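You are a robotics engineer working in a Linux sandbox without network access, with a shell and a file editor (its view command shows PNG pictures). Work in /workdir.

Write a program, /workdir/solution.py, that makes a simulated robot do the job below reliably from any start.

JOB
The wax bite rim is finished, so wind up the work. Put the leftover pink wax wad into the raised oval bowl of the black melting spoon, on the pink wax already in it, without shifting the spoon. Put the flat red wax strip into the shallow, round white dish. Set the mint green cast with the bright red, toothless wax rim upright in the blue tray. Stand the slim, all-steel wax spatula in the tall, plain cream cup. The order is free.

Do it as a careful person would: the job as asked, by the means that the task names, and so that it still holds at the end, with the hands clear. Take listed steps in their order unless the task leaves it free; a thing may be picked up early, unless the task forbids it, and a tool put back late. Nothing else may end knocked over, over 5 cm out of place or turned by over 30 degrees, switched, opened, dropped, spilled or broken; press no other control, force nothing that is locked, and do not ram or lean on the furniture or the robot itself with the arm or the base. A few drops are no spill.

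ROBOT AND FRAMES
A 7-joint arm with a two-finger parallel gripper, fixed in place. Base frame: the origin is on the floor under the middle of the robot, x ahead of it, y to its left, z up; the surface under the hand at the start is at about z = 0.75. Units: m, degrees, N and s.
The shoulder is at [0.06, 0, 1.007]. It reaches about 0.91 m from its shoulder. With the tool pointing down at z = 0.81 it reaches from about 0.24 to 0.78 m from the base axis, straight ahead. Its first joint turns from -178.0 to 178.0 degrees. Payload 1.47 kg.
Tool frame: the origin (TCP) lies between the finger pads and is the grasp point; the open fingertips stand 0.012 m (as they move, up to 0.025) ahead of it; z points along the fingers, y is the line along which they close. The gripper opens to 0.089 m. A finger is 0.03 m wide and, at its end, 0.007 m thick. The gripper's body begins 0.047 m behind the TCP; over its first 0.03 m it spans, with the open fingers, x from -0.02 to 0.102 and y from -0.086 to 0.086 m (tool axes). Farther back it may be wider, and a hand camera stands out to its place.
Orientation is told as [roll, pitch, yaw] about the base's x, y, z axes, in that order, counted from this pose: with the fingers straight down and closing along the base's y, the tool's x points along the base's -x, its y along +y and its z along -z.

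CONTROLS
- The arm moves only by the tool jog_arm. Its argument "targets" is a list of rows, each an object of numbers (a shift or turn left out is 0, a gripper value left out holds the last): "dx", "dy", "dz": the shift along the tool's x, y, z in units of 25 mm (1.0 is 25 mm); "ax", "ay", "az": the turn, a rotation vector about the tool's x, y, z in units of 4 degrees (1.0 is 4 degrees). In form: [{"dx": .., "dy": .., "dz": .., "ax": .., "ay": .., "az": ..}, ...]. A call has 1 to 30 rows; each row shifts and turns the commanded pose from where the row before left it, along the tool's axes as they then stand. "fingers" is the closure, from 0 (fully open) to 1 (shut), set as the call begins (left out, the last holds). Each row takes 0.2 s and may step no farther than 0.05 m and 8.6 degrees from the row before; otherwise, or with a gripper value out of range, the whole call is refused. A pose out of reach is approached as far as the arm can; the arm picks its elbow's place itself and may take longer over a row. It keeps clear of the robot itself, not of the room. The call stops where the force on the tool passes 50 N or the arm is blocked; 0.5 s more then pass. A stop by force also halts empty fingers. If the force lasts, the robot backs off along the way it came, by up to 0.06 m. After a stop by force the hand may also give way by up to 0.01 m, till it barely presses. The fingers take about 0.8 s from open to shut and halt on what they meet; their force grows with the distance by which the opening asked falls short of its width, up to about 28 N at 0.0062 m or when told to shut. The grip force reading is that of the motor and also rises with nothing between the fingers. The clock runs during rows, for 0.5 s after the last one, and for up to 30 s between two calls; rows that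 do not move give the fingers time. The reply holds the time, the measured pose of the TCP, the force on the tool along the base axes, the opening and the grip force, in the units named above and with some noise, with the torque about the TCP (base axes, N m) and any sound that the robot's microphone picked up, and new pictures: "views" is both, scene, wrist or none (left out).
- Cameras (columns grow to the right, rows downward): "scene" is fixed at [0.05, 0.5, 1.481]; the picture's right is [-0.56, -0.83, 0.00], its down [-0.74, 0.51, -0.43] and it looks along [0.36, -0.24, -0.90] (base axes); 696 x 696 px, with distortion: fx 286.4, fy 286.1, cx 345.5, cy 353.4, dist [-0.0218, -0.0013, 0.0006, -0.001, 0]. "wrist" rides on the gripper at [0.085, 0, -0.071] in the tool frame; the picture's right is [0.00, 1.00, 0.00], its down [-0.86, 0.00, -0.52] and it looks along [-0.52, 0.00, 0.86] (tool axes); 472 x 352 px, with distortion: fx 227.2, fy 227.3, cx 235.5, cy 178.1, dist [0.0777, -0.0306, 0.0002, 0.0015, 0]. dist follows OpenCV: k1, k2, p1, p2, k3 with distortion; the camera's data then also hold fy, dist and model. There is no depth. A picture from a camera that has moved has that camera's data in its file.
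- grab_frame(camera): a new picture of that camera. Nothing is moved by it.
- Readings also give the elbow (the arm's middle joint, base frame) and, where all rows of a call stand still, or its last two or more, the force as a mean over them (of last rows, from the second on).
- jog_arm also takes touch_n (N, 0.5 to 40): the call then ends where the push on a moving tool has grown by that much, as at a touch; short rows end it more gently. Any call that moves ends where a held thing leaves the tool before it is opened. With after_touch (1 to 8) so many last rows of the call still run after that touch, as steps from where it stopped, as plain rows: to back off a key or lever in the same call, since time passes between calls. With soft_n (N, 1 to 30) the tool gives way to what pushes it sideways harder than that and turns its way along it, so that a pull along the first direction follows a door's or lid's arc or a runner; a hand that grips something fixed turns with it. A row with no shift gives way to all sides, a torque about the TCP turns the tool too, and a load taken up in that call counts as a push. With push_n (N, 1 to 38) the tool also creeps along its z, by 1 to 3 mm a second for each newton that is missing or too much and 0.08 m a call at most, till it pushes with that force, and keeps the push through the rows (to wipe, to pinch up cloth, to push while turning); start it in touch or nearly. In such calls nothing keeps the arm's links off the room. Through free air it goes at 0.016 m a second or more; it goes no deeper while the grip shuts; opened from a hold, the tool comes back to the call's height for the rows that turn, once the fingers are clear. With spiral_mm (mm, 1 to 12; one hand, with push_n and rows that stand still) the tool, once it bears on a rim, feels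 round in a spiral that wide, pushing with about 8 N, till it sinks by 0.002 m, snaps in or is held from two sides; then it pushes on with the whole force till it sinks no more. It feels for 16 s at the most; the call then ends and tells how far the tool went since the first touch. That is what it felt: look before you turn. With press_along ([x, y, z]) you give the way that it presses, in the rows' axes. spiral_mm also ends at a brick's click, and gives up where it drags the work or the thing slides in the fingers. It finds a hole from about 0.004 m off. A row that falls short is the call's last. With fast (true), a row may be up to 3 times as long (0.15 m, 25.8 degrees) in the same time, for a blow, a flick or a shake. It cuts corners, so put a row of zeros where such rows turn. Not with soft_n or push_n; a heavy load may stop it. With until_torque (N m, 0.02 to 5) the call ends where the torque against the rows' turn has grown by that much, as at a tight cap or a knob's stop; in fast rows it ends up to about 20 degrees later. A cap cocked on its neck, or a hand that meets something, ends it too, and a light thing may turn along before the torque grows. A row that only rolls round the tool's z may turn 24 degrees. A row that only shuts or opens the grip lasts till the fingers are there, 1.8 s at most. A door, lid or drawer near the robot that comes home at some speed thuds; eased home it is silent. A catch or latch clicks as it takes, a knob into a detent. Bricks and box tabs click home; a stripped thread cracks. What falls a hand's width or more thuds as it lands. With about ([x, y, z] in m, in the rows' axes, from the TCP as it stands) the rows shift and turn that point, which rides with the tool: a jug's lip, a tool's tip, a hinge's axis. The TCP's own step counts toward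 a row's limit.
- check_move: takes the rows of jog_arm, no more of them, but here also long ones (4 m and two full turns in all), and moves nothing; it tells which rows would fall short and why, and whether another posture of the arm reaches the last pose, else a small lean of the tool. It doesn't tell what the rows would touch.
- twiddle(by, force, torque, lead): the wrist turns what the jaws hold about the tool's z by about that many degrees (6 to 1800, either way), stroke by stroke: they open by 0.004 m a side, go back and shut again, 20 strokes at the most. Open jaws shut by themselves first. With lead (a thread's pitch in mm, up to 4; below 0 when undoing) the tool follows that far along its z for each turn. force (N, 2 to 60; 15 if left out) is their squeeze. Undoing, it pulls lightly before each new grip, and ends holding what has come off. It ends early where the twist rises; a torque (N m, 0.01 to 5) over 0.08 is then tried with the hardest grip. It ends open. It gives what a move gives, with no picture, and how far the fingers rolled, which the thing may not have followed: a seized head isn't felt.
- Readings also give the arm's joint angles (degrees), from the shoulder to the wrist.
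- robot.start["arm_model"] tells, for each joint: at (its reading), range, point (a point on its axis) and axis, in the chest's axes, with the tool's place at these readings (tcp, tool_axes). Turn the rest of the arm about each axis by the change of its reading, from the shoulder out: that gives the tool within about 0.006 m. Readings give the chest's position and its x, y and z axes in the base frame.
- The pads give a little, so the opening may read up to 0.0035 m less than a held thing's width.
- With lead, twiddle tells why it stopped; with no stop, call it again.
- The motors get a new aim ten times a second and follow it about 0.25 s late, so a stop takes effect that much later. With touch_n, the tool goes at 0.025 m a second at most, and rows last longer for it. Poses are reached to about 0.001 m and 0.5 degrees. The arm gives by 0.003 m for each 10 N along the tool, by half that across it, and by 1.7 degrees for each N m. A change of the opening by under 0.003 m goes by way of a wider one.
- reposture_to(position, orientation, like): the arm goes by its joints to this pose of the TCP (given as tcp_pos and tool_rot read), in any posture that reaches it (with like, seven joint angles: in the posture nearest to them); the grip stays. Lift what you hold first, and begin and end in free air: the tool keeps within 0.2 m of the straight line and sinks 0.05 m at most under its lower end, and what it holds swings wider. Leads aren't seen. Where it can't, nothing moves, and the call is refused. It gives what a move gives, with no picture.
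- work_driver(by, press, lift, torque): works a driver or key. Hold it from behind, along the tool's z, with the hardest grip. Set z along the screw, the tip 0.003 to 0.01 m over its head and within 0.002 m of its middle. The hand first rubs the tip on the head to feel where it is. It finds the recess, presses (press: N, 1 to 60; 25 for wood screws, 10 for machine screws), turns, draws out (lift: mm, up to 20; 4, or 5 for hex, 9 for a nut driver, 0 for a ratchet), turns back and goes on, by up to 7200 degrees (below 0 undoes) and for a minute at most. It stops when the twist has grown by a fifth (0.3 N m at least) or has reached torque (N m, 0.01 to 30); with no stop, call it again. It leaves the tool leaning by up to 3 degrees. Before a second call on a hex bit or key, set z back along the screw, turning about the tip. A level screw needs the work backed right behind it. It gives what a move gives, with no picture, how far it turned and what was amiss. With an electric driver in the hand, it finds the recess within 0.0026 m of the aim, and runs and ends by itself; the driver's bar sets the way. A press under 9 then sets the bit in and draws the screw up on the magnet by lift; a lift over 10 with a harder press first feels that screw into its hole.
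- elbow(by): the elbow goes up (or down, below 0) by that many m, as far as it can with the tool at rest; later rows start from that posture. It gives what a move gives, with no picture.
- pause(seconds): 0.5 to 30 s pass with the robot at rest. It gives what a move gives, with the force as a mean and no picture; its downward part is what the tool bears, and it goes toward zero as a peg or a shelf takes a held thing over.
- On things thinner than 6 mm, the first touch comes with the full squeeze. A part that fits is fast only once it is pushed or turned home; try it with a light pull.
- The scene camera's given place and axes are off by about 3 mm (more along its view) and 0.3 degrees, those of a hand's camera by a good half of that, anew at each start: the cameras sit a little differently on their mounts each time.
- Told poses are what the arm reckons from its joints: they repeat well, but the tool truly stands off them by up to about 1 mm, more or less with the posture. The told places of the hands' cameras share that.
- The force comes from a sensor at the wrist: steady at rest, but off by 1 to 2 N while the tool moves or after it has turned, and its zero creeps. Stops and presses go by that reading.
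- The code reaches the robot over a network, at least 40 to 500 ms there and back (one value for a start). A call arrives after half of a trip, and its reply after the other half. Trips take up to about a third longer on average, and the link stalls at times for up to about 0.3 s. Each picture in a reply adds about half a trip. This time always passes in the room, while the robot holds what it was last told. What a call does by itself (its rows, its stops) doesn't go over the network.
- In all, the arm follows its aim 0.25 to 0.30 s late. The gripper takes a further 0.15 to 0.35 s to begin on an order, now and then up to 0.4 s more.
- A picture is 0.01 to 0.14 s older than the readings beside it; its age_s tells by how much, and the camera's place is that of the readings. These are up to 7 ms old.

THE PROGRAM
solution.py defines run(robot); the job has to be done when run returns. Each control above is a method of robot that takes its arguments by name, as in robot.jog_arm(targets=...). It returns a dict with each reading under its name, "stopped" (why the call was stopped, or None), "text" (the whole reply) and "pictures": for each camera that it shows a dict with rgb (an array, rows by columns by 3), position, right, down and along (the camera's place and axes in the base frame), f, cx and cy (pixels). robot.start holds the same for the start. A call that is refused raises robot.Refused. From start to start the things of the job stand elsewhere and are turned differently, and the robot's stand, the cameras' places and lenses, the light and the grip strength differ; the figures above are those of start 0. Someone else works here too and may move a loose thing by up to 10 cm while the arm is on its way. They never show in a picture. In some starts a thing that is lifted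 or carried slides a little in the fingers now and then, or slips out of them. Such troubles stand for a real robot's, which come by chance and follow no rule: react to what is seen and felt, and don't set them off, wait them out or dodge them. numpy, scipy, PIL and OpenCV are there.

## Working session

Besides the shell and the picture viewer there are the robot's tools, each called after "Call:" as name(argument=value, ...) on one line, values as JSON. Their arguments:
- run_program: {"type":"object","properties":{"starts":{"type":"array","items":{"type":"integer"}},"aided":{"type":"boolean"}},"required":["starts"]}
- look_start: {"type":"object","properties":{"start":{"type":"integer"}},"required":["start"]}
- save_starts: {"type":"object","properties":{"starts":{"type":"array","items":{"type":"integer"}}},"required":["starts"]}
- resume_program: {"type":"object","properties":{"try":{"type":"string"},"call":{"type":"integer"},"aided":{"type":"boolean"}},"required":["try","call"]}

Start 0 reads:
time: 0.0
tcp_pos: [0.3749, 0.1133, 1.1229]
tool_rot: [0.0, 0.0, 0.1]
contact_force: [0.0, 0.0, 0.0]
torque: [0.0, 0.0, 0.0]
finger_gap: 0.0889
gripper_force: 0.1
joint angles: [68.5, -34.2, -32.9, 115.9, -17.8, 93.6, -140.9]
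elbow: [0.0399, -0.1298, 1.2738]
chest position: [0.0, -0.0001, 1.007]
chest axes: [[1.0, 0.0004, 0.0], [-0.0004, 1.0, 0.0], [0.0, 0.0, 1.0]]
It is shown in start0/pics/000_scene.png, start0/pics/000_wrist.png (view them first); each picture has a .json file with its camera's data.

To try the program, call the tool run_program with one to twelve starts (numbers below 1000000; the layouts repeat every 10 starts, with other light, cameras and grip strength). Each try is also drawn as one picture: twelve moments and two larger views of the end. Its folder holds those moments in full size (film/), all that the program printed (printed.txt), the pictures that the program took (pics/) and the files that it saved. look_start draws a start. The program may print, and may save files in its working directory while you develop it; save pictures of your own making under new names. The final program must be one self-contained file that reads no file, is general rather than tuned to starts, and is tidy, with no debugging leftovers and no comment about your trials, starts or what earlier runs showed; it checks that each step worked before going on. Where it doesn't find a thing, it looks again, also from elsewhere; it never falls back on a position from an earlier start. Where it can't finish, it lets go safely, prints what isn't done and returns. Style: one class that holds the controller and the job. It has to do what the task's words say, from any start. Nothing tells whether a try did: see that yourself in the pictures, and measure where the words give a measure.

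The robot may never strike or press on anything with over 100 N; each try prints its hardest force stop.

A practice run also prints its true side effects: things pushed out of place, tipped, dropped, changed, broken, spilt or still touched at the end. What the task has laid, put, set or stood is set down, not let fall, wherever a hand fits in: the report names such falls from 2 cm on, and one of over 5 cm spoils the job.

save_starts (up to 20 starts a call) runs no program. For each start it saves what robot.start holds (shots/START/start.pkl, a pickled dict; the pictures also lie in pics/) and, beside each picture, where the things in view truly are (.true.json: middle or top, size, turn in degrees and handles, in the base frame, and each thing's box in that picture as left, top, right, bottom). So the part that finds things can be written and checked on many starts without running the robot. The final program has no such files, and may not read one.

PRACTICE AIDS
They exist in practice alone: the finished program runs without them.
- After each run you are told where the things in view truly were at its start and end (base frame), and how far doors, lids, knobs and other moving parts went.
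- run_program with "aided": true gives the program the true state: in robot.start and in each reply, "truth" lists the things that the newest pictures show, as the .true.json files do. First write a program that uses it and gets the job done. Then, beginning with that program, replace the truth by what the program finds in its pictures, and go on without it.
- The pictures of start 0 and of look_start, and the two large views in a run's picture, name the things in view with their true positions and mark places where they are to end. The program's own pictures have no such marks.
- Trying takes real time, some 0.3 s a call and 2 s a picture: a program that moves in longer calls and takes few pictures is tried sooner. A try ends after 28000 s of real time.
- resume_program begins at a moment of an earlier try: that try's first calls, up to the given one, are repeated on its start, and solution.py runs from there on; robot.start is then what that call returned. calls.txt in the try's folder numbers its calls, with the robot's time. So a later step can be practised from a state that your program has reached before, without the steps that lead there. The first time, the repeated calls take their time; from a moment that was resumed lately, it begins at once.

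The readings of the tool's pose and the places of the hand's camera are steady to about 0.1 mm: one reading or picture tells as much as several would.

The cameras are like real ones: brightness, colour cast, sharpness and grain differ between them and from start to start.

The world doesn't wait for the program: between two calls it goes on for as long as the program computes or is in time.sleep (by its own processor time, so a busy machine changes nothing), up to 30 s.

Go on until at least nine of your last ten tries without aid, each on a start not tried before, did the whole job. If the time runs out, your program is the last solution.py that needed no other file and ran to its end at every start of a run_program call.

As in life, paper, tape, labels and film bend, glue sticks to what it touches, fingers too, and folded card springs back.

```bash
cd /workdir; ls -laR . | head -50; cat start0/pics/*.json; nproc; free -g; python3 -c "import cv2, scipy, numpy; print(cv2.__version__, scipy.__version__, numpy.__version__)"; pip list 2>/dev/null
```

```text
.:
total 16
drwxr-xr-x  4 agent agent 4096 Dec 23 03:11 .
drwxr-xr-x 22 root  root  4096 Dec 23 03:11 ..
drwxr-xr-x  2 agent agent 4096 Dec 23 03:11 pics
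drwxr-xr-x  3 agent agent 4096 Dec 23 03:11 start0

./pics:
total 8
drwxr-xr-x 2 agent agent 4096 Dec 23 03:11 .
drwxr-xr-x 4 agent agent 4096 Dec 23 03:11 ..

./start0:
total 12
drwxr-xr-x 3 agent agent 4096 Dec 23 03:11 .
drwxr-xr-x 4 agent agent 4096 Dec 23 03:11 ..
drwxr-xr-x 2 agent agent 4096 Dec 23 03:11 pics

./start0/pics:
total 1032
drwxr-xr-x 2 agent agent   4096 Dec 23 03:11 .
drwxr-xr-x 3 agent agent   4096 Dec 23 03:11 ..
-rw-r--r-- 1 agent agent    271 Jan  1  1970 000_scene.json
-rw-r--r-- 1 agent agent 760915 Jan  1  1970 000_scene.png
-rw-r--r-- 1 agent agent    273 Jan  1  1970 000_wrist.json
-rw-r--r-- 1 agent agent 274800 Jan  1  1970 000_wrist.png
{"position": [0.05, 0.5, 1.481], "right": [-0.5644, -0.8255, 0.0], "down": [-0.7441, 0.5087, -0.433], "along": [0.3574, -0.2444, -0.9014], "f": 286.4, "cx": 345.5, "cy": 353.4, "fy": 286.1, "dist": [-0.0218, -0.0013, 0.0006, -0.001, 0], "model": "radial", "age_s": 0.077}{"position": [0.29, 0.1125, 1.1931], "right": [-0.0011, 1.0, -0.0008], "down": [0.8555, 0.0013, 0.5178], "along": [0.5178, -0.0002, -0.8555], "f": 227.2, "cx": 235.5, "cy": 178.1, "fy": 227.3, "dist": [0.0777, -0.0306, 0.0002, 0.0015, 0], "model": "radial", "age_s": 0.035}2
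               total        used        free      shared  buff/cache   available
Mem:               3           0           3           0           0           3
Swap:              0           0           0
4.12.0 1.16.1 2.3.5
```

View /workdir/start0/pics/000_scene.png

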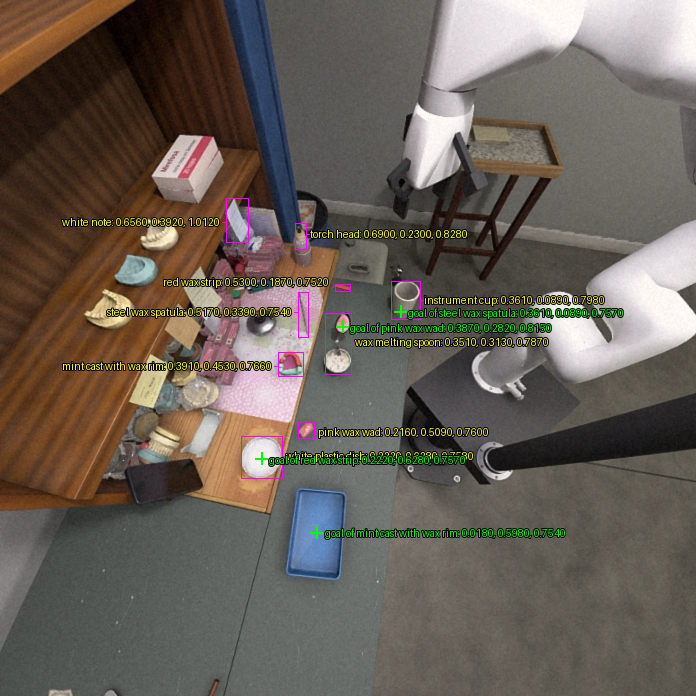

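View /workdir/start0/pics/000_wrist.png

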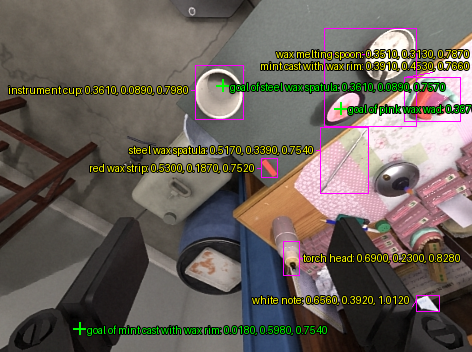

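Call:
save_starts(starts=[0,1,2,3,4,5,6,7,8,9,10,11,12,13,14,15,16,17,18,19])

```text
shots/0: start.pkl, pics/000_scene.true.json, pics/000_wrist.true.json
shots/1: start.pkl, pics/000_scene.true.json, pics/000_wrist.true.json
shots/2: start.pkl, pics/000_scene.true.json, pics/000_wrist.true.json
shots/3: start.pkl, pics/000_scene.true.json, pics/000_wrist.true.json
shots/4: start.pkl, pics/000_scene.true.json, pics/000_wrist.true.json
shots/5: start.pkl, pics/000_scene.true.json, pics/000_wrist.true.json
shots/6: start.pkl, pics/000_scene.true.json, pics/000_wrist.true.json
shots/7: start.pkl, pics/000_scene.true.json, pics/000_wrist.true.json
shots/8: start.pkl, pics/000_scene.true.json, pics/000_wrist.true.json
shots/9: start.pkl, pics/000_scene.true.json, pics/000_wrist.true.json
shots/10: start.pkl, pics/000_scene.true.json, pics/000_wrist.true.json
shots/11: start.pkl, pics/000_scene.true.json, pics/000_wrist.true.json
shots/12: start.pkl, pics/000_scene.true.json, pics/000_wrist.true.json
shots/13: start.pkl, pics/000_scene.true.json, pics/000_wrist.true.json
shots/14: start.pkl, pics/000_scene.true.json, pics/000_wrist.true.json
shots/15: start.pkl, pics/000_scene.true.json, pics/000_wrist.true.json
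shots/16: start.pkl, pics/000_scene.true.json, pics/000_wrist.true.json
shots/17: start.pkl, pics/000_scene.true.json, pics/000_wrist.true.json
shots/18: start.pkl, pics/000_scene.true.json, pics/000_wrist.true.json
shots/19: start.pkl, pics/000_scene.true.json, pics/000_wrist.true.json
```

```bash
cd /workdir; ls -R shots/0; cat shots/0/pics/000_scene.true.json; echo; cat shots/0/pics/000_wrist.true.json; python3 -c "
import pickle
d=pickle.load(open('shots/0/start.pkl','rb'))
for k,v in d.items():
    if k=='pictures':
        for c,p in v.items(): print(c,{a:(b if a!='rgb' else b.shape) for a,b in p.items()})
    else: print(k,repr(v))
"
```

```text
shots/0:
pics
start.pkl

shots/0/pics:
000_scene.json
000_scene.png
000_scene.true.json
000_wrist.json
000_wrist.png
000_wrist.true.json
{"time_s": 0.0, "things": [{"name": "pink wax wad", "centre": [0.216, 0.509, 0.76], "size": [0.026, 0.04, 0.02], "yaw": -164.0, "tilt": 0, "foot_top_z": [0.75, 0.77], "box": [298, 422, 314, 438]}, {"name": "melting spoon bowl", "top": [0.387, 0.282, 0.815], "size": [0.04, 0.024], "yaw": -45.0}, {"name": "red wax strip", "centre": [0.53, 0.187, 0.752], "size": [0.046, 0.012, 0.005], "yaw": -142.0, "tilt": 0, "foot_top_z": [0.75, 0.755], "box": [335, 284, 350, 291]}, {"name": "white plastic dish", "centre": [0.222, 0.628, 0.758], "size": [0.094, 0.092, 0.016], "yaw": -131.0, "tilt": 0, "foot_top_z": [0.75, 0.766], "box": [241, 436, 282, 478]}, {"name": "mint cast with wax rim", "centre": [0.391, 0.453, 0.766], "size": [0.063, 0.06, 0.031], "yaw": 59.0, "tilt": 0, "foot_top_z": [0.751, 0.782], "box": [278, 352, 303, 376]}, {"name": "finished tray", "top": [0.018, 0.598, 0.754], "size": [0.154, 0.104], "yaw": 141.0}, {"name": "steel wax spatula", "centre": [0.517, 0.339, 0.754], "size": [0.165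, 0.007, 0.006], "yaw": -21.0, "tilt": 0, "foot_top_z": [0.751, 0.757], "box": [298, 292, 308, 337]}, {"name": "instrument cup", "centre": [0.361, 0.089, 0.798], "size": [0.068, 0.066, 0.095], "yaw": -114.0, "tilt": 0, "foot_top_z": [0.75, 0.845], "box": [391, 281, 420, 319]}, {"name": "white note", "centre": [0.656, 0.392, 1.012], "size": [0.051, 0.083, 0.008], "yaw": -45.0, "tilt": 90, "foot_top_z": [0.97, 1.053], "box": [226, 198, 248, 242]}, {"name": "wax melting spoon", "centre": [0.351, 0.313, 0.787], "size": [0.162, 0.068, 0.074], "yaw": -45.0, "tilt": 0, "foot_top_z": [0.75, 0.824], "box": [325, 313, 351, 374]}, {"name": "torch head", "centre": [0.69, 0.23, 0.828], "size": [0.032, 0.03, 0.14], "yaw": -45.0, "tilt": 0, "foot_top_z": [0.758, 0.898], "box": [295, 223, 306, 249]}]}
{"time_s": 0.0, "things": [{"name": "pink wax wad", "centre": [0.216, 0.509, 0.76], "size": [0.026, 0.04, 0.02], "yaw": -164.0, "tilt": 0, "foot_top_z": [0.75, 0.77]}, {"name": "melting spoon bowl", "top": [0.387, 0.282, 0.815], "size": [0.04, 0.024], "yaw": -45.0}, {"name": "red wax strip", "centre": [0.53, 0.187, 0.752], "size": [0.046, 0.012, 0.005], "yaw": -142.0, "tilt": 0, "foot_top_z": [0.75, 0.755], "box": [261, 158, 277, 177]}, {"name": "white plastic dish", "centre": [0.222, 0.628, 0.758], "size": [0.094, 0.092, 0.016], "yaw": -131.0, "tilt": 0, "foot_top_z": [0.75, 0.766]}, {"name": "mint cast with wax rim", "centre": [0.391, 0.453, 0.766], "size": [0.063, 0.06, 0.031], "yaw": 59.0, "tilt": 0, "foot_top_z": [0.751, 0.782], "box": [404, 77, 460, 121]}, {"name": "finished tray", "top": [0.018, 0.598, 0.754], "size": [0.154, 0.104], "yaw": 141.0}, {"name": "steel wax spatula", "centre": [0.517, 0.339, 0.754], "size": [0.165, 0.007, 0.006], "yaw": -21.0, "tilt": 0, "foot_top_z": [0.751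, 0.757], "box": [320, 127, 368, 193]}, {"name": "instrument cup", "centre": [0.361, 0.089, 0.798], "size": [0.068, 0.066, 0.095], "yaw": -114.0, "tilt": 0, "foot_top_z": [0.75, 0.845], "box": [195, 65, 243, 119]}, {"name": "white note", "centre": [0.656, 0.392, 1.012], "size": [0.051, 0.083, 0.008], "yaw": -45.0, "tilt": 90, "foot_top_z": [0.97, 1.053], "box": [416, 295, 439, 311]}, {"name": "wax melting spoon", "centre": [0.351, 0.313, 0.787], "size": [0.162, 0.068, 0.074], "yaw": -45.0, "tilt": 0, "foot_top_z": [0.75, 0.824], "box": [324, 28, 416, 126]}, {"name": "torch head", "centre": [0.69, 0.23, 0.828], "size": [0.032, 0.03, 0.14], "yaw": -45.0, "tilt": 0, "foot_top_z": [0.758, 0.898], "box": [283, 241, 299, 275]}]}stopped None
text 'time: 0.0\ntcp_pos: [0.3749, 0.1133, 1.1229]\ntool_rot: [0.0, 0.0, 0.1]\ncontact_force: [0.0, 0.0, 0.0]\ntorque: [0.0, 0.0, 0.0]\nfinger_gap: 0.0889\ngripper_force: 0.1\njoint angles: [68.5, -34.2, -32.9, 115.9, -17.8, 93.6, -140.9]\nelbow: [0.0399, -0.1298, 1.2738]\nchest position: [0.0, -0.0001, 1.007]\nchest axes: [[1.0, 0.0004, 0.0], [-0.0004, 1.0, 0.0], [0.0, 0.0, 1.0]]'
time 0.0
tcp_pos [0.3749, 0.1133, 1.1229]
tool_rot [0.0, 0.0, 0.1]
contact_force [0.0, 0.0, 0.0]
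torque [0.0, 0.0, 0.0]
finger_gap 0.0889
gripper_force 0.1
joint angles [68.5, -34.2, -32.9, 115.9, -17.8, 93.6, -140.9]
elbow [0.0399, -0.1298, 1.2738]
chest position [0.0, -0.0001, 1.007]
chest axes [[1.0, 0.0004, 0.0], [-0.0004, 1.0, 0.0], [0.0, 0.0, 1.0]]
scene {'position': array([0.05 , 0.5  , 1.481]), 'right': array([-0.5644, -0.8255,  0.    ]), 'down': array([-0.7441,  0.5087, -0.433 ]), 'along': array([ 0.3574, -0.2444, -0.9014]), 'f': 286.4, 'cx': 345.5, 'cy': 353.4, 'fy': 286.1, 'dist': array([-0.0218, -0.0013,  0.0006, -0.001 ,  0.    ]), 'model': 'radial', 'age_s': 0.077, 'rgb': (696, 696, 3)}
wrist {'position': array([0.29  , 0.1125, 1.1931]), 'right': array([-1.1e-03,  1.0e+00, -8.0e-04]), 'down': array([0.8555, 0.0013, 0.5178]), 'along': array([ 5.178e-01, -2.000e-04, -8.555e-01]), 'f': 227.2, 'cx': 235.5, 'cy': 178.1, 'fy': 227.3, 'dist': array([ 0.0777, -0.0306,  0.0002,  0.0015,  0.    ]), 'model': 'radial', 'age_s': 0.035, 'rgb': (352, 472, 3)}
arm_model {'at': [68.55, -34.19, -32.94, 115.86, -17.83, 93.63, -140.9], 'range': [[-175.0, 175.0], [-116.0, 118.0], [-175.0, 175.0], [-3.0, 181.0], [-175.0, 175.0], [-95.0, 178.0], [-175.0, 175.0]], 'point': [[0.06, 0.0, 0.0], [0.06, 0.0, 0.0], [-0.0002, -0.1532, 0.2424], [0.0397, -0.1297, 0.2671], [0.316, 0.0649, 0.3625], [0.316, 0.0649, 0.3625], [0.3749, 0.1129, 0.2656]], 'axis': [[0.0, 0.0, 1.0], [-0.9307, 0.3658, 0.0], [-0.2055, -0.5229, 0.8272], [-0.6166, 0.7256, 0.3055], [0.7735, 0.6306, 0.0636], [-0.6319, 0.7751, -0.0001], [0.0002, 0.0001, -1.0]], 'slides': [False, False, False, False, False, False, False], 'tcp': [0.3749, 0.1129, 0.1158], 'tool_axes': [[-1.0, -0.0016, -0.0002], [-0.0016, 1.0, 0.0001], [0.0002, 0.0001, -1.0]]}
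```

```bash
cd /workdir; python3 -c "
import pickle,json
for s in range(20):
    d=pickle.load(open(f'shots/{s}/start.pkl','rb'))
    print('==',s,d['tcp_pos'],d['tool_rot'],d['joint angles'],d['chest position'], d['pictures']['scene']['position'],d['pictures']['scene']['along'],d['pictures']['scene']['f'],d['pictures']['scene']['rgb'].shape,d['pictures']['wrist']['position'],d['pictures']['wrist']['along'],d['pictures']['wrist']['f'],d['pictures']['wrist']['rgb'].shape)
    if s<12:
      for t in json.load(open(f'shots/{s}/pics/000_scene.true.json'))['things']:
        print('  ',t['name'][:22],t.get('centre',t.get('top')),t['size'],t['yaw'],t.get('foot_top_z',''))
"
python3 -c "
import pickle,cv2,numpy as np
for k in range(3):
  ims=[pickle.load(open(f'/workdir/shots/{s}/start.pkl','rb'))['pictures']['scene']['rgb'] for s in range(4*k,4*k+4)]
  cv2.imwrite(f'/workdir/pics/m{k}.png',np.vstack([np.hstack(ims[:2]),np.hstack(ims[2:])])[:,:,::-1])
"
```

```text
== 0 [0.3749, 0.1133, 1.1229] [0.0, 0.0, 0.1] [68.5, -34.2, -32.9, 115.9, -17.8, 93.6, -140.9] [0.0, -0.0001, 1.007] [0.05  0.5   1.481] [ 0.3574 -0.2444 -0.9014] 286.4 (696, 696, 3) [0.29   0.1125 1.1931] [ 5.178e-01 -2.000e-04 -8.555e-01] 227.2 (352, 472, 3)
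   pink wax wad [0.216, 0.509, 0.76] [0.026, 0.04, 0.02] -164.0 [0.75, 0.77]
   melting spoon bowl [0.387, 0.282, 0.815] [0.04, 0.024] -45.0 
   red wax strip [0.53, 0.187, 0.752] [0.046, 0.012, 0.005] -142.0 [0.75, 0.755]
   white plastic dish [0.222, 0.628, 0.758] [0.094, 0.092, 0.016] -131.0 [0.75, 0.766]
   mint cast with wax rim [0.391, 0.453, 0.766] [0.063, 0.06, 0.031] 59.0 [0.751, 0.782]
   finished tray [0.018, 0.598, 0.754] [0.154, 0.104] 141.0 
   steel wax spatula [0.517, 0.339, 0.754] [0.165, 0.007, 0.006] -21.0 [0.751, 0.757]
   instrument cup [0.361, 0.089, 0.798] [0.068, 0.066, 0.095] -114.0 [0.75, 0.845]
   white note [0.656, 0.392, 1.012] [0.051, 0.083, 0.008] -45.0 [0.97, 1.053]
   wax melting spoon [0.351, 0.313, 0.787] [0.162, 0.068, 0.074] -45.0 [0.75, 0.824]
   torch head [0.69, 0.23, 0.828] [0.032, 0.03, 0.14] -45.0 [0.758, 0.898]
== 1 [0.4123, 0.3186, 1.0681] [0.0, 0.0, 0.0] [41.2, -0.9, 0.9, 101.3, 0.0, 79.6, -137.9] [-0.0002, 0.0, 1.007] [0.22  0.65  1.481] [ 0.0339 -0.3528 -0.9351] 316.6 (696, 696, 3) [0.3278 0.3187 1.1388] [ 0.5164 -0.0011 -0.8564] 227.2 (352, 472, 3)
   pink wax wad [0.209, 0.356, 0.76] [0.026, 0.04, 0.02] 165.0 [0.75, 0.77]
   melting spoon bowl [0.422, 0.388, 0.815] [0.04, 0.024] -45.0 
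   red wax strip [0.331, 0.276, 0.752] [0.046, 0.012, 0.005] 138.0 [0.75, 0.755]
   white plastic dish [0.178, 0.768, 0.758] [0.094, 0.092, 0.016] -5.0 [0.75, 0.766]
   mint cast with wax rim [0.42, 0.618, 0.766] [0.063, 0.06, 0.031] 147.0 [0.751, 0.782]
   finished tray [0.028, 0.646, 0.754] [0.154, 0.104] -104.0 
   steel wax spatula [0.611, 0.482, 0.754] [0.165, 0.007, 0.006] -137.0 [0.751, 0.757]
   instrument cup [0.502, 0.296, 0.798] [0.068, 0.066, 0.095] 78.0 [0.75, 0.845]
   wax melting spoon [0.387, 0.419, 0.787] [0.162, 0.068, 0.074] -45.0 [0.75, 0.824]
   white note [0.691, 0.498, 1.012] [0.051, 0.083, 0.008] -45.0 [0.97, 1.053]
   cream note [0.539, 0.642, 1.012] [0.08, 0.093, 0.02] -45.0 [0.966, 1.059]
   torch head [0.725, 0.336, 0.828] [0.032, 0.03, 0.14] -45.0 [0.758, 0.898]
   beige note [0.488, 0.704, 1.012] [0.056, 0.083, 0.004] -45.0 [0.971, 1.053]
   alcohol torch bottle [0.725, 0.337, 0.807] [0.051, 0.05, 0.114] -45.0 [0.75, 0.864]
   wick holder [0.59, 0.563, 0.777] [0.023, 0.023, 0.043] -45.0 [0.756, 0.799]
   oilcloth mat [0.533, 0.576, 0.75] [0.432, 0.257, 0.001] -45.0 [0.75, 0.751]
== 2 [-0.0203, 0.3566, 1.122] [0.1, 0.0, 0.1] [102.4, -20.8, 0.2, 112.2, 0.1, 88.5, -77.5] [0.0, -0.0001, 1.0071] [0.22   0.65   1.4809] [-0.0613 -0.3298 -0.942 ] 302.9 (696, 696, 3) [-0.1051  0.3567  1.1925] [ 0.5166  0.0027 -0.8562] 227.2 (352, 472, 3)
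   pink wax wad [0.326, 0.186, 0.76] [0.026, 0.04, 0.02] 92.0 [0.75, 0.77]
   melting spoon bowl [0.387, 0.353, 0.815] [0.04, 0.024] -45.0 
   red wax strip [0.226, 0.301, 0.752] [0.046, 0.012, 0.005] 141.0 [0.75, 0.755]
   white plastic dish [0.145, 0.761, 0.758] [0.094, 0.092, 0.016] 15.0 [0.75, 0.766]
   mint cast with wax rim [0.399, 0.601, 0.766] [0.063, 0.06, 0.031] 0.0 [0.751, 0.782]
   finished tray [0.117, 0.479, 0.754] [0.154, 0.104] 84.0 
   steel wax spatula [0.455, 0.456, 0.754] [0.165, 0.007, 0.006] 133.0 [0.751, 0.757]
   instrument cup [0.426, 0.216, 0.798] [0.068, 0.066, 0.095] -72.0 [0.75, 0.845]
   blue job tray [0.117, 0.479, 0.765] [0.16, 0.11, 0.03] 84.0 [0.75, 0.78]
== 3 [0.4299, 0.1956, 1.0673] [0.0, -0.1, 0.1] [65.2, -14.5, -32.8, 113.0, -7.9, 79.3, -145.3] [-0.0, -0.0001, 1.007] [0.05  0.65  1.481] [ 0.1524 -0.4335 -0.8882] 313.1 (696, 696, 3) [0.3441 0.1959 1.1372] [ 5.171e-01  7.000e-04 -8.560e-01] 227.2 (352, 472, 3)
   pink wax wad [0.149, 0.301, 0.76] [0.026, 0.04, 0.02] 55.0 [0.75, 0.77]
   melting spoon bowl [0.387, 0.282, 0.815] [0.04, 0.024] -45.0 
   red wax strip [0.409, 0.145, 0.752] [0.046, 0.012, 0.005] -120.0 [0.75, 0.755]
   white plastic dish [0.209, 0.672, 0.758] [0.094, 0.092, 0.016] -11.0 [0.75, 0.766]
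   mint cast with wax rim [0.407, 0.521, 0.766] [0.063, 0.06, 0.031] 171.0 [0.751, 0.782]
   finished tray [0.116, 0.45, 0.754] [0.154, 0.104] -170.0 
   steel wax spatula [0.474, 0.363, 0.754] [0.165, 0.007, 0.006] 111.0 [0.751, 0.757]
   instrument cup [0.528, 0.189, 0.798] [0.068, 0.066, 0.095] -121.0 [0.75, 0.845]
   white note [0.656, 0.392, 1.012] [0.051, 0.083, 0.008] -45.0 [0.97, 1.053]
   torch head [0.69, 0.23, 0.828] [0.032, 0.03, 0.14] -45.0 [0.758, 0.898]
   wax melting spoon [0.351, 0.313, 0.787] [0.162, 0.068, 0.074] -45.0 [0.75, 0.824]
   cream note [0.504, 0.536, 1.012] [0.08, 0.093, 0.02] -45.0 [0.966, 1.059]
   alcohol torch bottle [0.689, 0.231, 0.807] [0.051, 0.05, 0.114] -45.0 [0.75, 0.864]
   wick holder [0.554, 0.457, 0.777] [0.023, 0.023, 0.043] -45.0 [0.756, 0.799]
   beige note [0.452, 0.598, 1.012] [0.056, 0.083, 0.004] -45.0 [0.971, 1.053]
   cream study cast [0.635, 0.549, 1.074] [0.063, 0.06, 0.03] -31.0 [1.059, 1.088]
== 4 [0.3444, 0.1255, 1.0657] [0.0, -0.1, 0.2] [64.4, -39.0, -28.4, 129.8, -17.6, 85.8, -137.3] [-0.0, -0.0001, 1.007] [ 0.22  -0.5    1.321] [ 0.3124  0.8994 -0.3057] 303.1 (696, 696, 3) [0.2596 0.1256 1.1361] [ 5.191e-01 -1.000e-04 -8.547e-01] 227.2 (352, 472, 3)
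   pink wax wad [0.346, 0.427, 0.76] [0.026, 0.04, 0.02] -71.0 [0.75, 0.77]
   melting spoon bowl [0.458, 0.282, 0.815] [0.04, 0.024] -45.0 
   red wax strip [0.44, 0.188, 0.752] [0.046, 0.012, 0.005] -112.0 [0.75, 0.755]
   white plastic dish [0.275, 0.714, 0.758] [0.094, 0.092, 0.016] 142.0 [0.75, 0.766]
   mint cast with wax rim [0.411, 0.547, 0.766] [0.063, 0.06, 0.031] 73.0 [0.751, 0.782]
   finished tray [0.124, 0.639, 0.754] [0.154, 0.104] 29.0 
   steel wax spatula [0.605, 0.301, 0.754] [0.165, 0.007, 0.006] -57.0 [0.751, 0.757]
   instrument cup [0.498, 0.136, 0.798] [0.068, 0.066, 0.095] 4.0 [0.75, 0.845]
   wax melting spoon [0.422, 0.313, 0.787] [0.162, 0.068, 0.074] -45.0 [0.75, 0.824]
== 5 [0.237, 0.2807, 1.0683] [-0.1, 0.0, 0.1] [57.3, -28.5, 0.3, 127.1, 0.1, 81.5, -122.5] [-0.0001, -0.0, 1.007] [0.4   0.5   1.481] [-0.2914 -0.2244 -0.9299] 372.5 (696, 696, 3) [0.1516 0.2805 1.1385] [ 0.5165 -0.0018 -0.8563] 227.2 (352, 472, 3)
   pink wax wad [0.298, 0.51, 0.76] [0.026, 0.04, 0.02] -51.0 [0.75, 0.77]
   melting spoon bowl [0.422, 0.317, 0.815] [0.04, 0.024] -45.0 
   red wax strip [0.428, 0.393, 0.752] [0.046, 0.012, 0.005] -64.0 [0.75, 0.755]
   white plastic dish [0.23, 0.717, 0.758] [0.094, 0.092, 0.016] -97.0 [0.75, 0.766]
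   mint cast with wax rim [0.419, 0.526, 0.766] [0.063, 0.06, 0.031] 79.0 [0.751, 0.782]
   finished tray [0.109, 0.518, 0.754] [0.154, 0.104] 34.0 
   steel wax spatula [0.526, 0.41, 0.754] [0.165, 0.007, 0.006] 153.0 [0.751, 0.757]
   instrument cup [0.479, 0.234, 0.798] [0.068, 0.066, 0.095] -135.0 [0.75, 0.845]
   wax melting spoon [0.387, 0.349, 0.787] [0.162, 0.068, 0.074] -45.0 [0.75, 0.824]
   blue job tray [0.109, 0.518, 0.765] [0.16, 0.11, 0.03] 34.0 [0.75, 0.78]
   cream note [0.539, 0.571, 1.012] [0.08, 0.093, 0.02] -45.0 [0.966, 1.059]
   beige note [0.488, 0.633, 1.012] [0.056, 0.083, 0.004] -45.0 [0.971, 1.053]
== 6 [0.4235, 0.0595, 1.1487] [0.1, 0.0, -0.1] [83.6, -36.8, -47.9, 104.4, -26.8, 100.9, -143.3] [0.0001, -0.0001, 1.0071] [0.05  0.5   1.481] [ 0.3956 -0.2808 -0.8744] 272.8 (696, 696, 3) [0.3384 0.0589 1.2192] [ 0.5181  0.0009 -0.8554] 227.2 (352, 472, 3)
   pink wax wad [0.264, 0.4, 0.76] [0.026, 0.04, 0.02] 60.0 [0.75, 0.77]
   melting spoon bowl [0.422, 0.317, 0.815] [0.04, 0.024] -45.0 
   red wax strip [0.305, 0.441, 0.752] [0.046, 0.012, 0.005] -112.0 [0.75, 0.755]
   white plastic dish [0.22, 0.716, 0.758] [0.094, 0.092, 0.016] -116.0 [0.75, 0.766]
   mint cast with wax rim [0.449, 0.505, 0.766] [0.063, 0.06, 0.031] 28.0 [0.751, 0.782]
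   finished tray [0.116, 0.496, 0.754] [0.154, 0.104] -21.0 
   steel wax spatula [0.542, 0.363, 0.754] [0.165, 0.007, 0.006] 125.0 [0.751, 0.757]
   instrument cup [0.424, 0.15, 0.798] [0.068, 0.066, 0.095] 91.0 [0.75, 0.845]
== 7 [0.3422, 0.1321, 1.1057] [0.0, 0.0, -0.1] [63.4, -36.5, -25.6, 122.5, -14.9, 91.2, -137.9] [-0.0001, 0.0001, 1.0068] [ 0.22  -0.65   1.481] [-0.0288  0.8207 -0.5706] 319.4 (696, 696, 3) [0.2577 0.1328 1.176 ] [ 5.166e-01 -8.000e-04 -8.562e-01] 227.2 (352, 472, 3)
   pink wax wad [0.363, 0.269, 0.76] [0.026, 0.04, 0.02] -74.0 [0.75, 0.77]
   melting spoon bowl [0.523, -0.025, 0.815] [0.04, 0.024] -90.0 
   red wax strip [0.381, 0.067, 0.752] [0.046, 0.012, 0.005] 93.0 [0.75, 0.755]
   white plastic dish [0.66, 0.386, 0.758] [0.094, 0.092, 0.016] -123.0 [0.75, 0.766]
   mint cast with wax rim [0.672, 0.202, 0.766] [0.063, 0.06, 0.031] -5.0 [0.751, 0.782]
   finished tray [0.424, 0.458, 0.754] [0.154, 0.104] -100.0 
   steel wax spatula [0.63, -0.07, 0.754] [0.165, 0.007, 0.006] -97.0 [0.751, 0.757]
   instrument cup [0.448, -0.158, 0.798] [0.068, 0.066, 0.095] -102.0 [0.75, 0.845]
   wax melting spoon [0.52, 0.023, 0.787] [0.162, 0.068, 0.074] -90.0 [0.75, 0.824]
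== 8 [0.4428, -0.0934, 1.1382] [0.0, 0.0, 0.0] [-41.4, -16.2, 22.6, 104.0, 6.2, 91.0, 160.5] [-0.0, 0.0, 1.0069] [ 0.22  -0.65   1.481] [-0.0229  0.7166 -0.6971] 337.3 (696, 696, 3) [ 0.3573 -0.0937  1.2086] [ 5.175e-01 -3.000e-04 -8.557e-01] 227.2 (352, 472, 3)
   pink wax wad [0.359, 0.228, 0.76] [0.026, 0.04, 0.02] 115.0 [0.75, 0.77]
   melting spoon bowl [0.523, -0.075, 0.815] [0.04, 0.024] -90.0 
   red wax strip [0.366, -0.083, 0.752] [0.046, 0.012, 0.005] 155.0 [0.75, 0.755]
   white plastic dish [0.632, 0.297, 0.758] [0.094, 0.092, 0.016] 4.0 [0.75, 0.766]
   mint cast with wax rim [0.653, 0.104, 0.766] [0.063, 0.06, 0.031] 53.0 [0.751, 0.782]
   finished tray [0.455, 0.451, 0.754] [0.154, 0.104] -169.0 
   steel wax spatula [0.649, -0.126, 0.754] [0.165, 0.007, 0.006] 94.0 [0.751, 0.757]
   instrument cup [0.534, -0.223, 0.798] [0.068, 0.066, 0.095] 151.0 [0.75, 0.845]
   white note [0.791, -0.187, 1.012] [0.051, 0.083, 0.008] -90.0 [0.97, 1.053]
   cream note [0.785, 0.022, 1.012] [0.08, 0.093, 0.02] -90.0 [0.966, 1.059]
   wax melting spoon [0.52, -0.027, 0.787] [0.162, 0.068, 0.074] -90.0 [0.75, 0.824]
   beige note [0.793, 0.103, 1.012] [0.056, 0.083, 0.004] -90.0 [0.971, 1.053]
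   torch head [0.7, -0.326, 0.828] [0.032, 0.03, 0.14] -90.0 [0.758, 0.898]
== 9 [0.4336, 0.1831, 1.0962] [-0.1, -0.1, -0.1] [77.1, -17.3, -42.9, 108.1, -11.8, 84.8, -143.3] [0.0002, 0.0001, 1.0071] [0.22  0.5   1.481] [ 0.2339 -0.169  -0.9575] 297.3 (696, 696, 3) [0.349  0.183  1.1665] [ 0.5167 -0.0013 -0.8561] 227.2 (352, 472, 3)
   pink wax wad [0.544, 0.256, 0.76] [0.026, 0.04, 0.02] 119.0 [0.75, 0.77]
   melting spoon bowl [0.493, 0.317, 0.815] [0.04, 0.024] -45.0 
   red wax strip [0.364, 0.46, 0.752] [0.046, 0.012, 0.005] 161.0 [0.75, 0.755]
   white plastic dish [0.275, 0.703, 0.758] [0.094, 0.092, 0.016] 131.0 [0.75, 0.766]
   mint cast with wax rim [0.519, 0.479, 0.766] [0.063, 0.06, 0.031] -131.0 [0.751, 0.782]
   finished tray [0.129, 0.6, 0.754] [0.154, 0.104] -93.0 
   steel wax spatula [0.638, 0.39, 0.754] [0.165, 0.007, 0.006] 140.0 [0.751, 0.757]
   instrument cup [0.406, 0.219, 0.798] [0.068, 0.066, 0.095] 127.0 [0.75, 0.845]
   wax melting spoon [0.457, 0.349, 0.787] [0.162, 0.068, 0.074] -45.0 [0.75, 0.824]
   white note [0.762, 0.427, 1.012] [0.051, 0.083, 0.008] -45.0 [0.97, 1.053]
   cream note [0.61, 0.571, 1.012] [0.08, 0.093, 0.02] -45.0 [0.966, 1.059]
   torch head [0.796, 0.265, 0.828] [0.032, 0.03, 0.14] -45.0 [0.758, 0.898]
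== 10 [0.2538, 0.3614, 1.0602] [0.0, 0.0, 0.1] [61.3, -13.4, 0.4, 115.7, 0.1, 77.8, -118.3] [0.0001, -0.0001, 1.0067] [ 0.4   -0.5    1.481] [-0.381   0.788  -0.4836] 314.6 (696, 696, 3) [0.1692 0.3618 1.1306] [ 5.183e-01  6.000e-04 -8.551e-01] 227.2 (352, 472, 3)
   pink wax wad [0.216, 0.509, 0.76] [0.026, 0.04, 0.02] -164.0 [0.75, 0.77]
   melting spoon bowl [0.387, 0.282, 0.815] [0.04, 0.024] -45.0 
   red wax strip [0.53, 0.187, 0.752] [0.046, 0.012, 0.005] -142.0 [0.75, 0.755]
   white plastic dish [0.222, 0.628, 0.758] [0.094, 0.092, 0.016] -131.0 [0.75, 0.766]
   mint cast with wax rim [0.391, 0.453, 0.766] [0.063, 0.06, 0.031] 59.0 [0.751, 0.782]
   finished tray [0.018, 0.598, 0.754] [0.154, 0.104] 141.0 
   steel wax spatula [0.517, 0.339, 0.754] [0.165, 0.007, 0.006] -21.0 [0.751, 0.757]
   instrument cup [0.361, 0.089, 0.798] [0.068, 0.066, 0.095] -114.0 [0.75, 0.845]
   wax melting spoon [0.351, 0.313, 0.787] [0.162, 0.068, 0.074] -45.0 [0.75, 0.824]
   beige note [0.452, 0.598, 1.012] [0.056, 0.083, 0.004] -45.0 [0.971, 1.053]
   cream note [0.504, 0.536, 1.012] [0.08, 0.093, 0.02] -45.0 [0.966, 1.059]
   yellow note [0.37, 0.679, 1.027] [0.084, 0.058, 0.005] -45.0 [0.998, 1.057]
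   oilcloth mat [0.498, 0.47, 0.75] [0.432, 0.257, 0.001] -45.0 [0.75, 0.751]
   yellow study cast [0.507, 0.677, 1.074] [0.063, 0.06, 0.03] -55.0 [1.059, 1.088]
   blue study cast [0.571, 0.613, 1.071] [0.063, 0.06, 0.024] -43.0 [1.059, 1.082]
   white note [0.656, 0.392, 1.012] [0.051, 0.083, 0.008] -45.0 [0.97, 1.053]
== 11 [0.3762, 0.1085, 1.0763] [0.0, 0.0, 0.0] [69.1, -37.1, -35.5, 124.4, -20.5, 87.4, -139.6] [0.0, 0.0001, 1.0071] [0.05  0.65  1.481] [ 0.3541 -0.2748 -0.8939] 294.7 (696, 696, 3) [0.2912 0.1079 1.1467] [ 5.167e-01  4.000e-04 -8.561e-01] 227.2 (352, 472, 3)
   pink wax wad [0.209, 0.356, 0.76] [0.026, 0.04, 0.02] 165.0 [0.75, 0.77]
   melting spoon bowl [0.422, 0.388, 0.815] [0.04, 0.024] -45.0 
   red wax strip [0.331, 0.276, 0.752] [0.046, 0.012, 0.005] 138.0 [0.75, 0.755]
   white plastic dish [0.178, 0.768, 0.758] [0.094, 0.092, 0.016] -5.0 [0.75, 0.766]
   mint cast with wax rim [0.42, 0.618, 0.766] [0.063, 0.06, 0.031] 147.0 [0.751, 0.782]
   finished tray [0.028, 0.646, 0.754] [0.154, 0.104] -104.0 
   steel wax spatula [0.611, 0.482, 0.754] [0.165, 0.007, 0.006] -137.0 [0.751, 0.757]
   instrument cup [0.502, 0.296, 0.798] [0.068, 0.066, 0.095] 78.0 [0.75, 0.845]
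== 12 [0.3237, 0.3307, 1.1323] [0.0, 0.0, 0.1] [48.6, -9.4, 2.5, 100.0, 0.4, 89.4, -129.0] [-0.0001, 0.0, 1.007] [0.05  0.65  1.321] [ 0.5039 -0.3198 -0.8024] 273.9 (696, 696, 3) [0.2391 0.3308 1.2026] [ 0.517   0.0016 -0.856 ] 227.2 (352, 472, 3)
== 13 [0.3555, 0.1229, 1.1025] [0.0, 0.0, 0.0] [64.2, -35.9, -28.3, 121.9, -16.1, 90.6, -139.5] [-0.0001, 0.0002, 1.0072] [0.22  0.5   1.481] [ 0.0947 -0.3299 -0.9393] 283.8 (696, 696, 3) [0.2706 0.1235 1.173 ] [ 0.516   0.0012 -0.8566] 227.2 (352, 472, 3)
== 14 [0.3812, 0.0351, 1.1305] [0.0, 0.0, 0.0] [79.4, -48.0, -41.4, 114.3, -30.3, 103.4, -138.8] [-0.0, -0.0001, 1.0071] [0.05  0.5   1.481] [ 0.3628 -0.3337 -0.8701] 289.5 (696, 696, 3) [0.2957 0.0354 1.2007] [ 0.5184  0.002  -0.8551] 227.2 (352, 472, 3)
== 15 [0.04, 0.4607, 1.1522] [0.0, 0.0, 0.1] [91.4, -0.8, 1.0, 87.4, 0.0, 93.5, -87.6] [0.0001, 0.0, 1.0069] [0.4   0.5   1.481] [-0.3871 -0.2081 -0.8983] 319.7 (696, 696, 3) [-0.045   0.4615  1.2225] [ 5.165e-01 -4.000e-04 -8.563e-01] 227.2 (352, 472, 3)
== 16 [0.2629, 0.3747, 1.1292] [0.1, -0.1, 0.1] [60.6, -9.1, 0.9, 100.1, 0.1, 88.9, -118.6] [0.0002, 0.0001, 1.0069] [0.4   0.65  1.321] [-0.286  -0.5569 -0.7798] 281.1 (696, 696, 3) [0.1779 0.374  1.1997] [ 0.5192  0.0013 -0.8547] 227.2 (352, 472, 3)
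== 17 [0.4269, 0.1786, 1.0743] [0.0, -0.1, 0.0] [79.3, -20.7, -44.3, 113.4, -14.5, 81.9, -141.0] [-0.0, -0.0001, 1.0071] [ 0.22  -0.5    1.321] [ 0.4607  0.667  -0.5855] 369.6 (696, 696, 3) [0.3421 0.1789 1.1445] [ 0.5188  0.0009 -0.8549] 227.2 (352, 472, 3)
== 18 [0.3185, 0.4195, 1.1227] [0.0, 0.0, -0.1] [57.6, 4.1, 0.9, 86.4, -0.1, 89.4, -121.5] [-0.0001, 0.0001, 1.0071] [ 0.22  -0.65   1.481] [ 0.1446  0.8042 -0.5765] 321.9 (696, 696, 3) [0.2335 0.4193 1.1929] [ 5.182e-01  6.000e-04 -8.552e-01] 227.2 (352, 472, 3)
== 19 [0.362, 0.3763, 1.1532] [0.0, 0.0, 0.0] [48.3, 3.7, 3.1, 81.8, -0.2, 94.5, -128.6] [-0.0, 0.0001, 1.0071] [ 0.22  -0.5    1.321] [ 0.3406  0.8611 -0.3776] 311.3 (696, 696, 3) [0.2765 0.3765 1.2236] [ 5.177e-01  3.000e-04 -8.556e-01] 227.2 (352, 472, 3)
```

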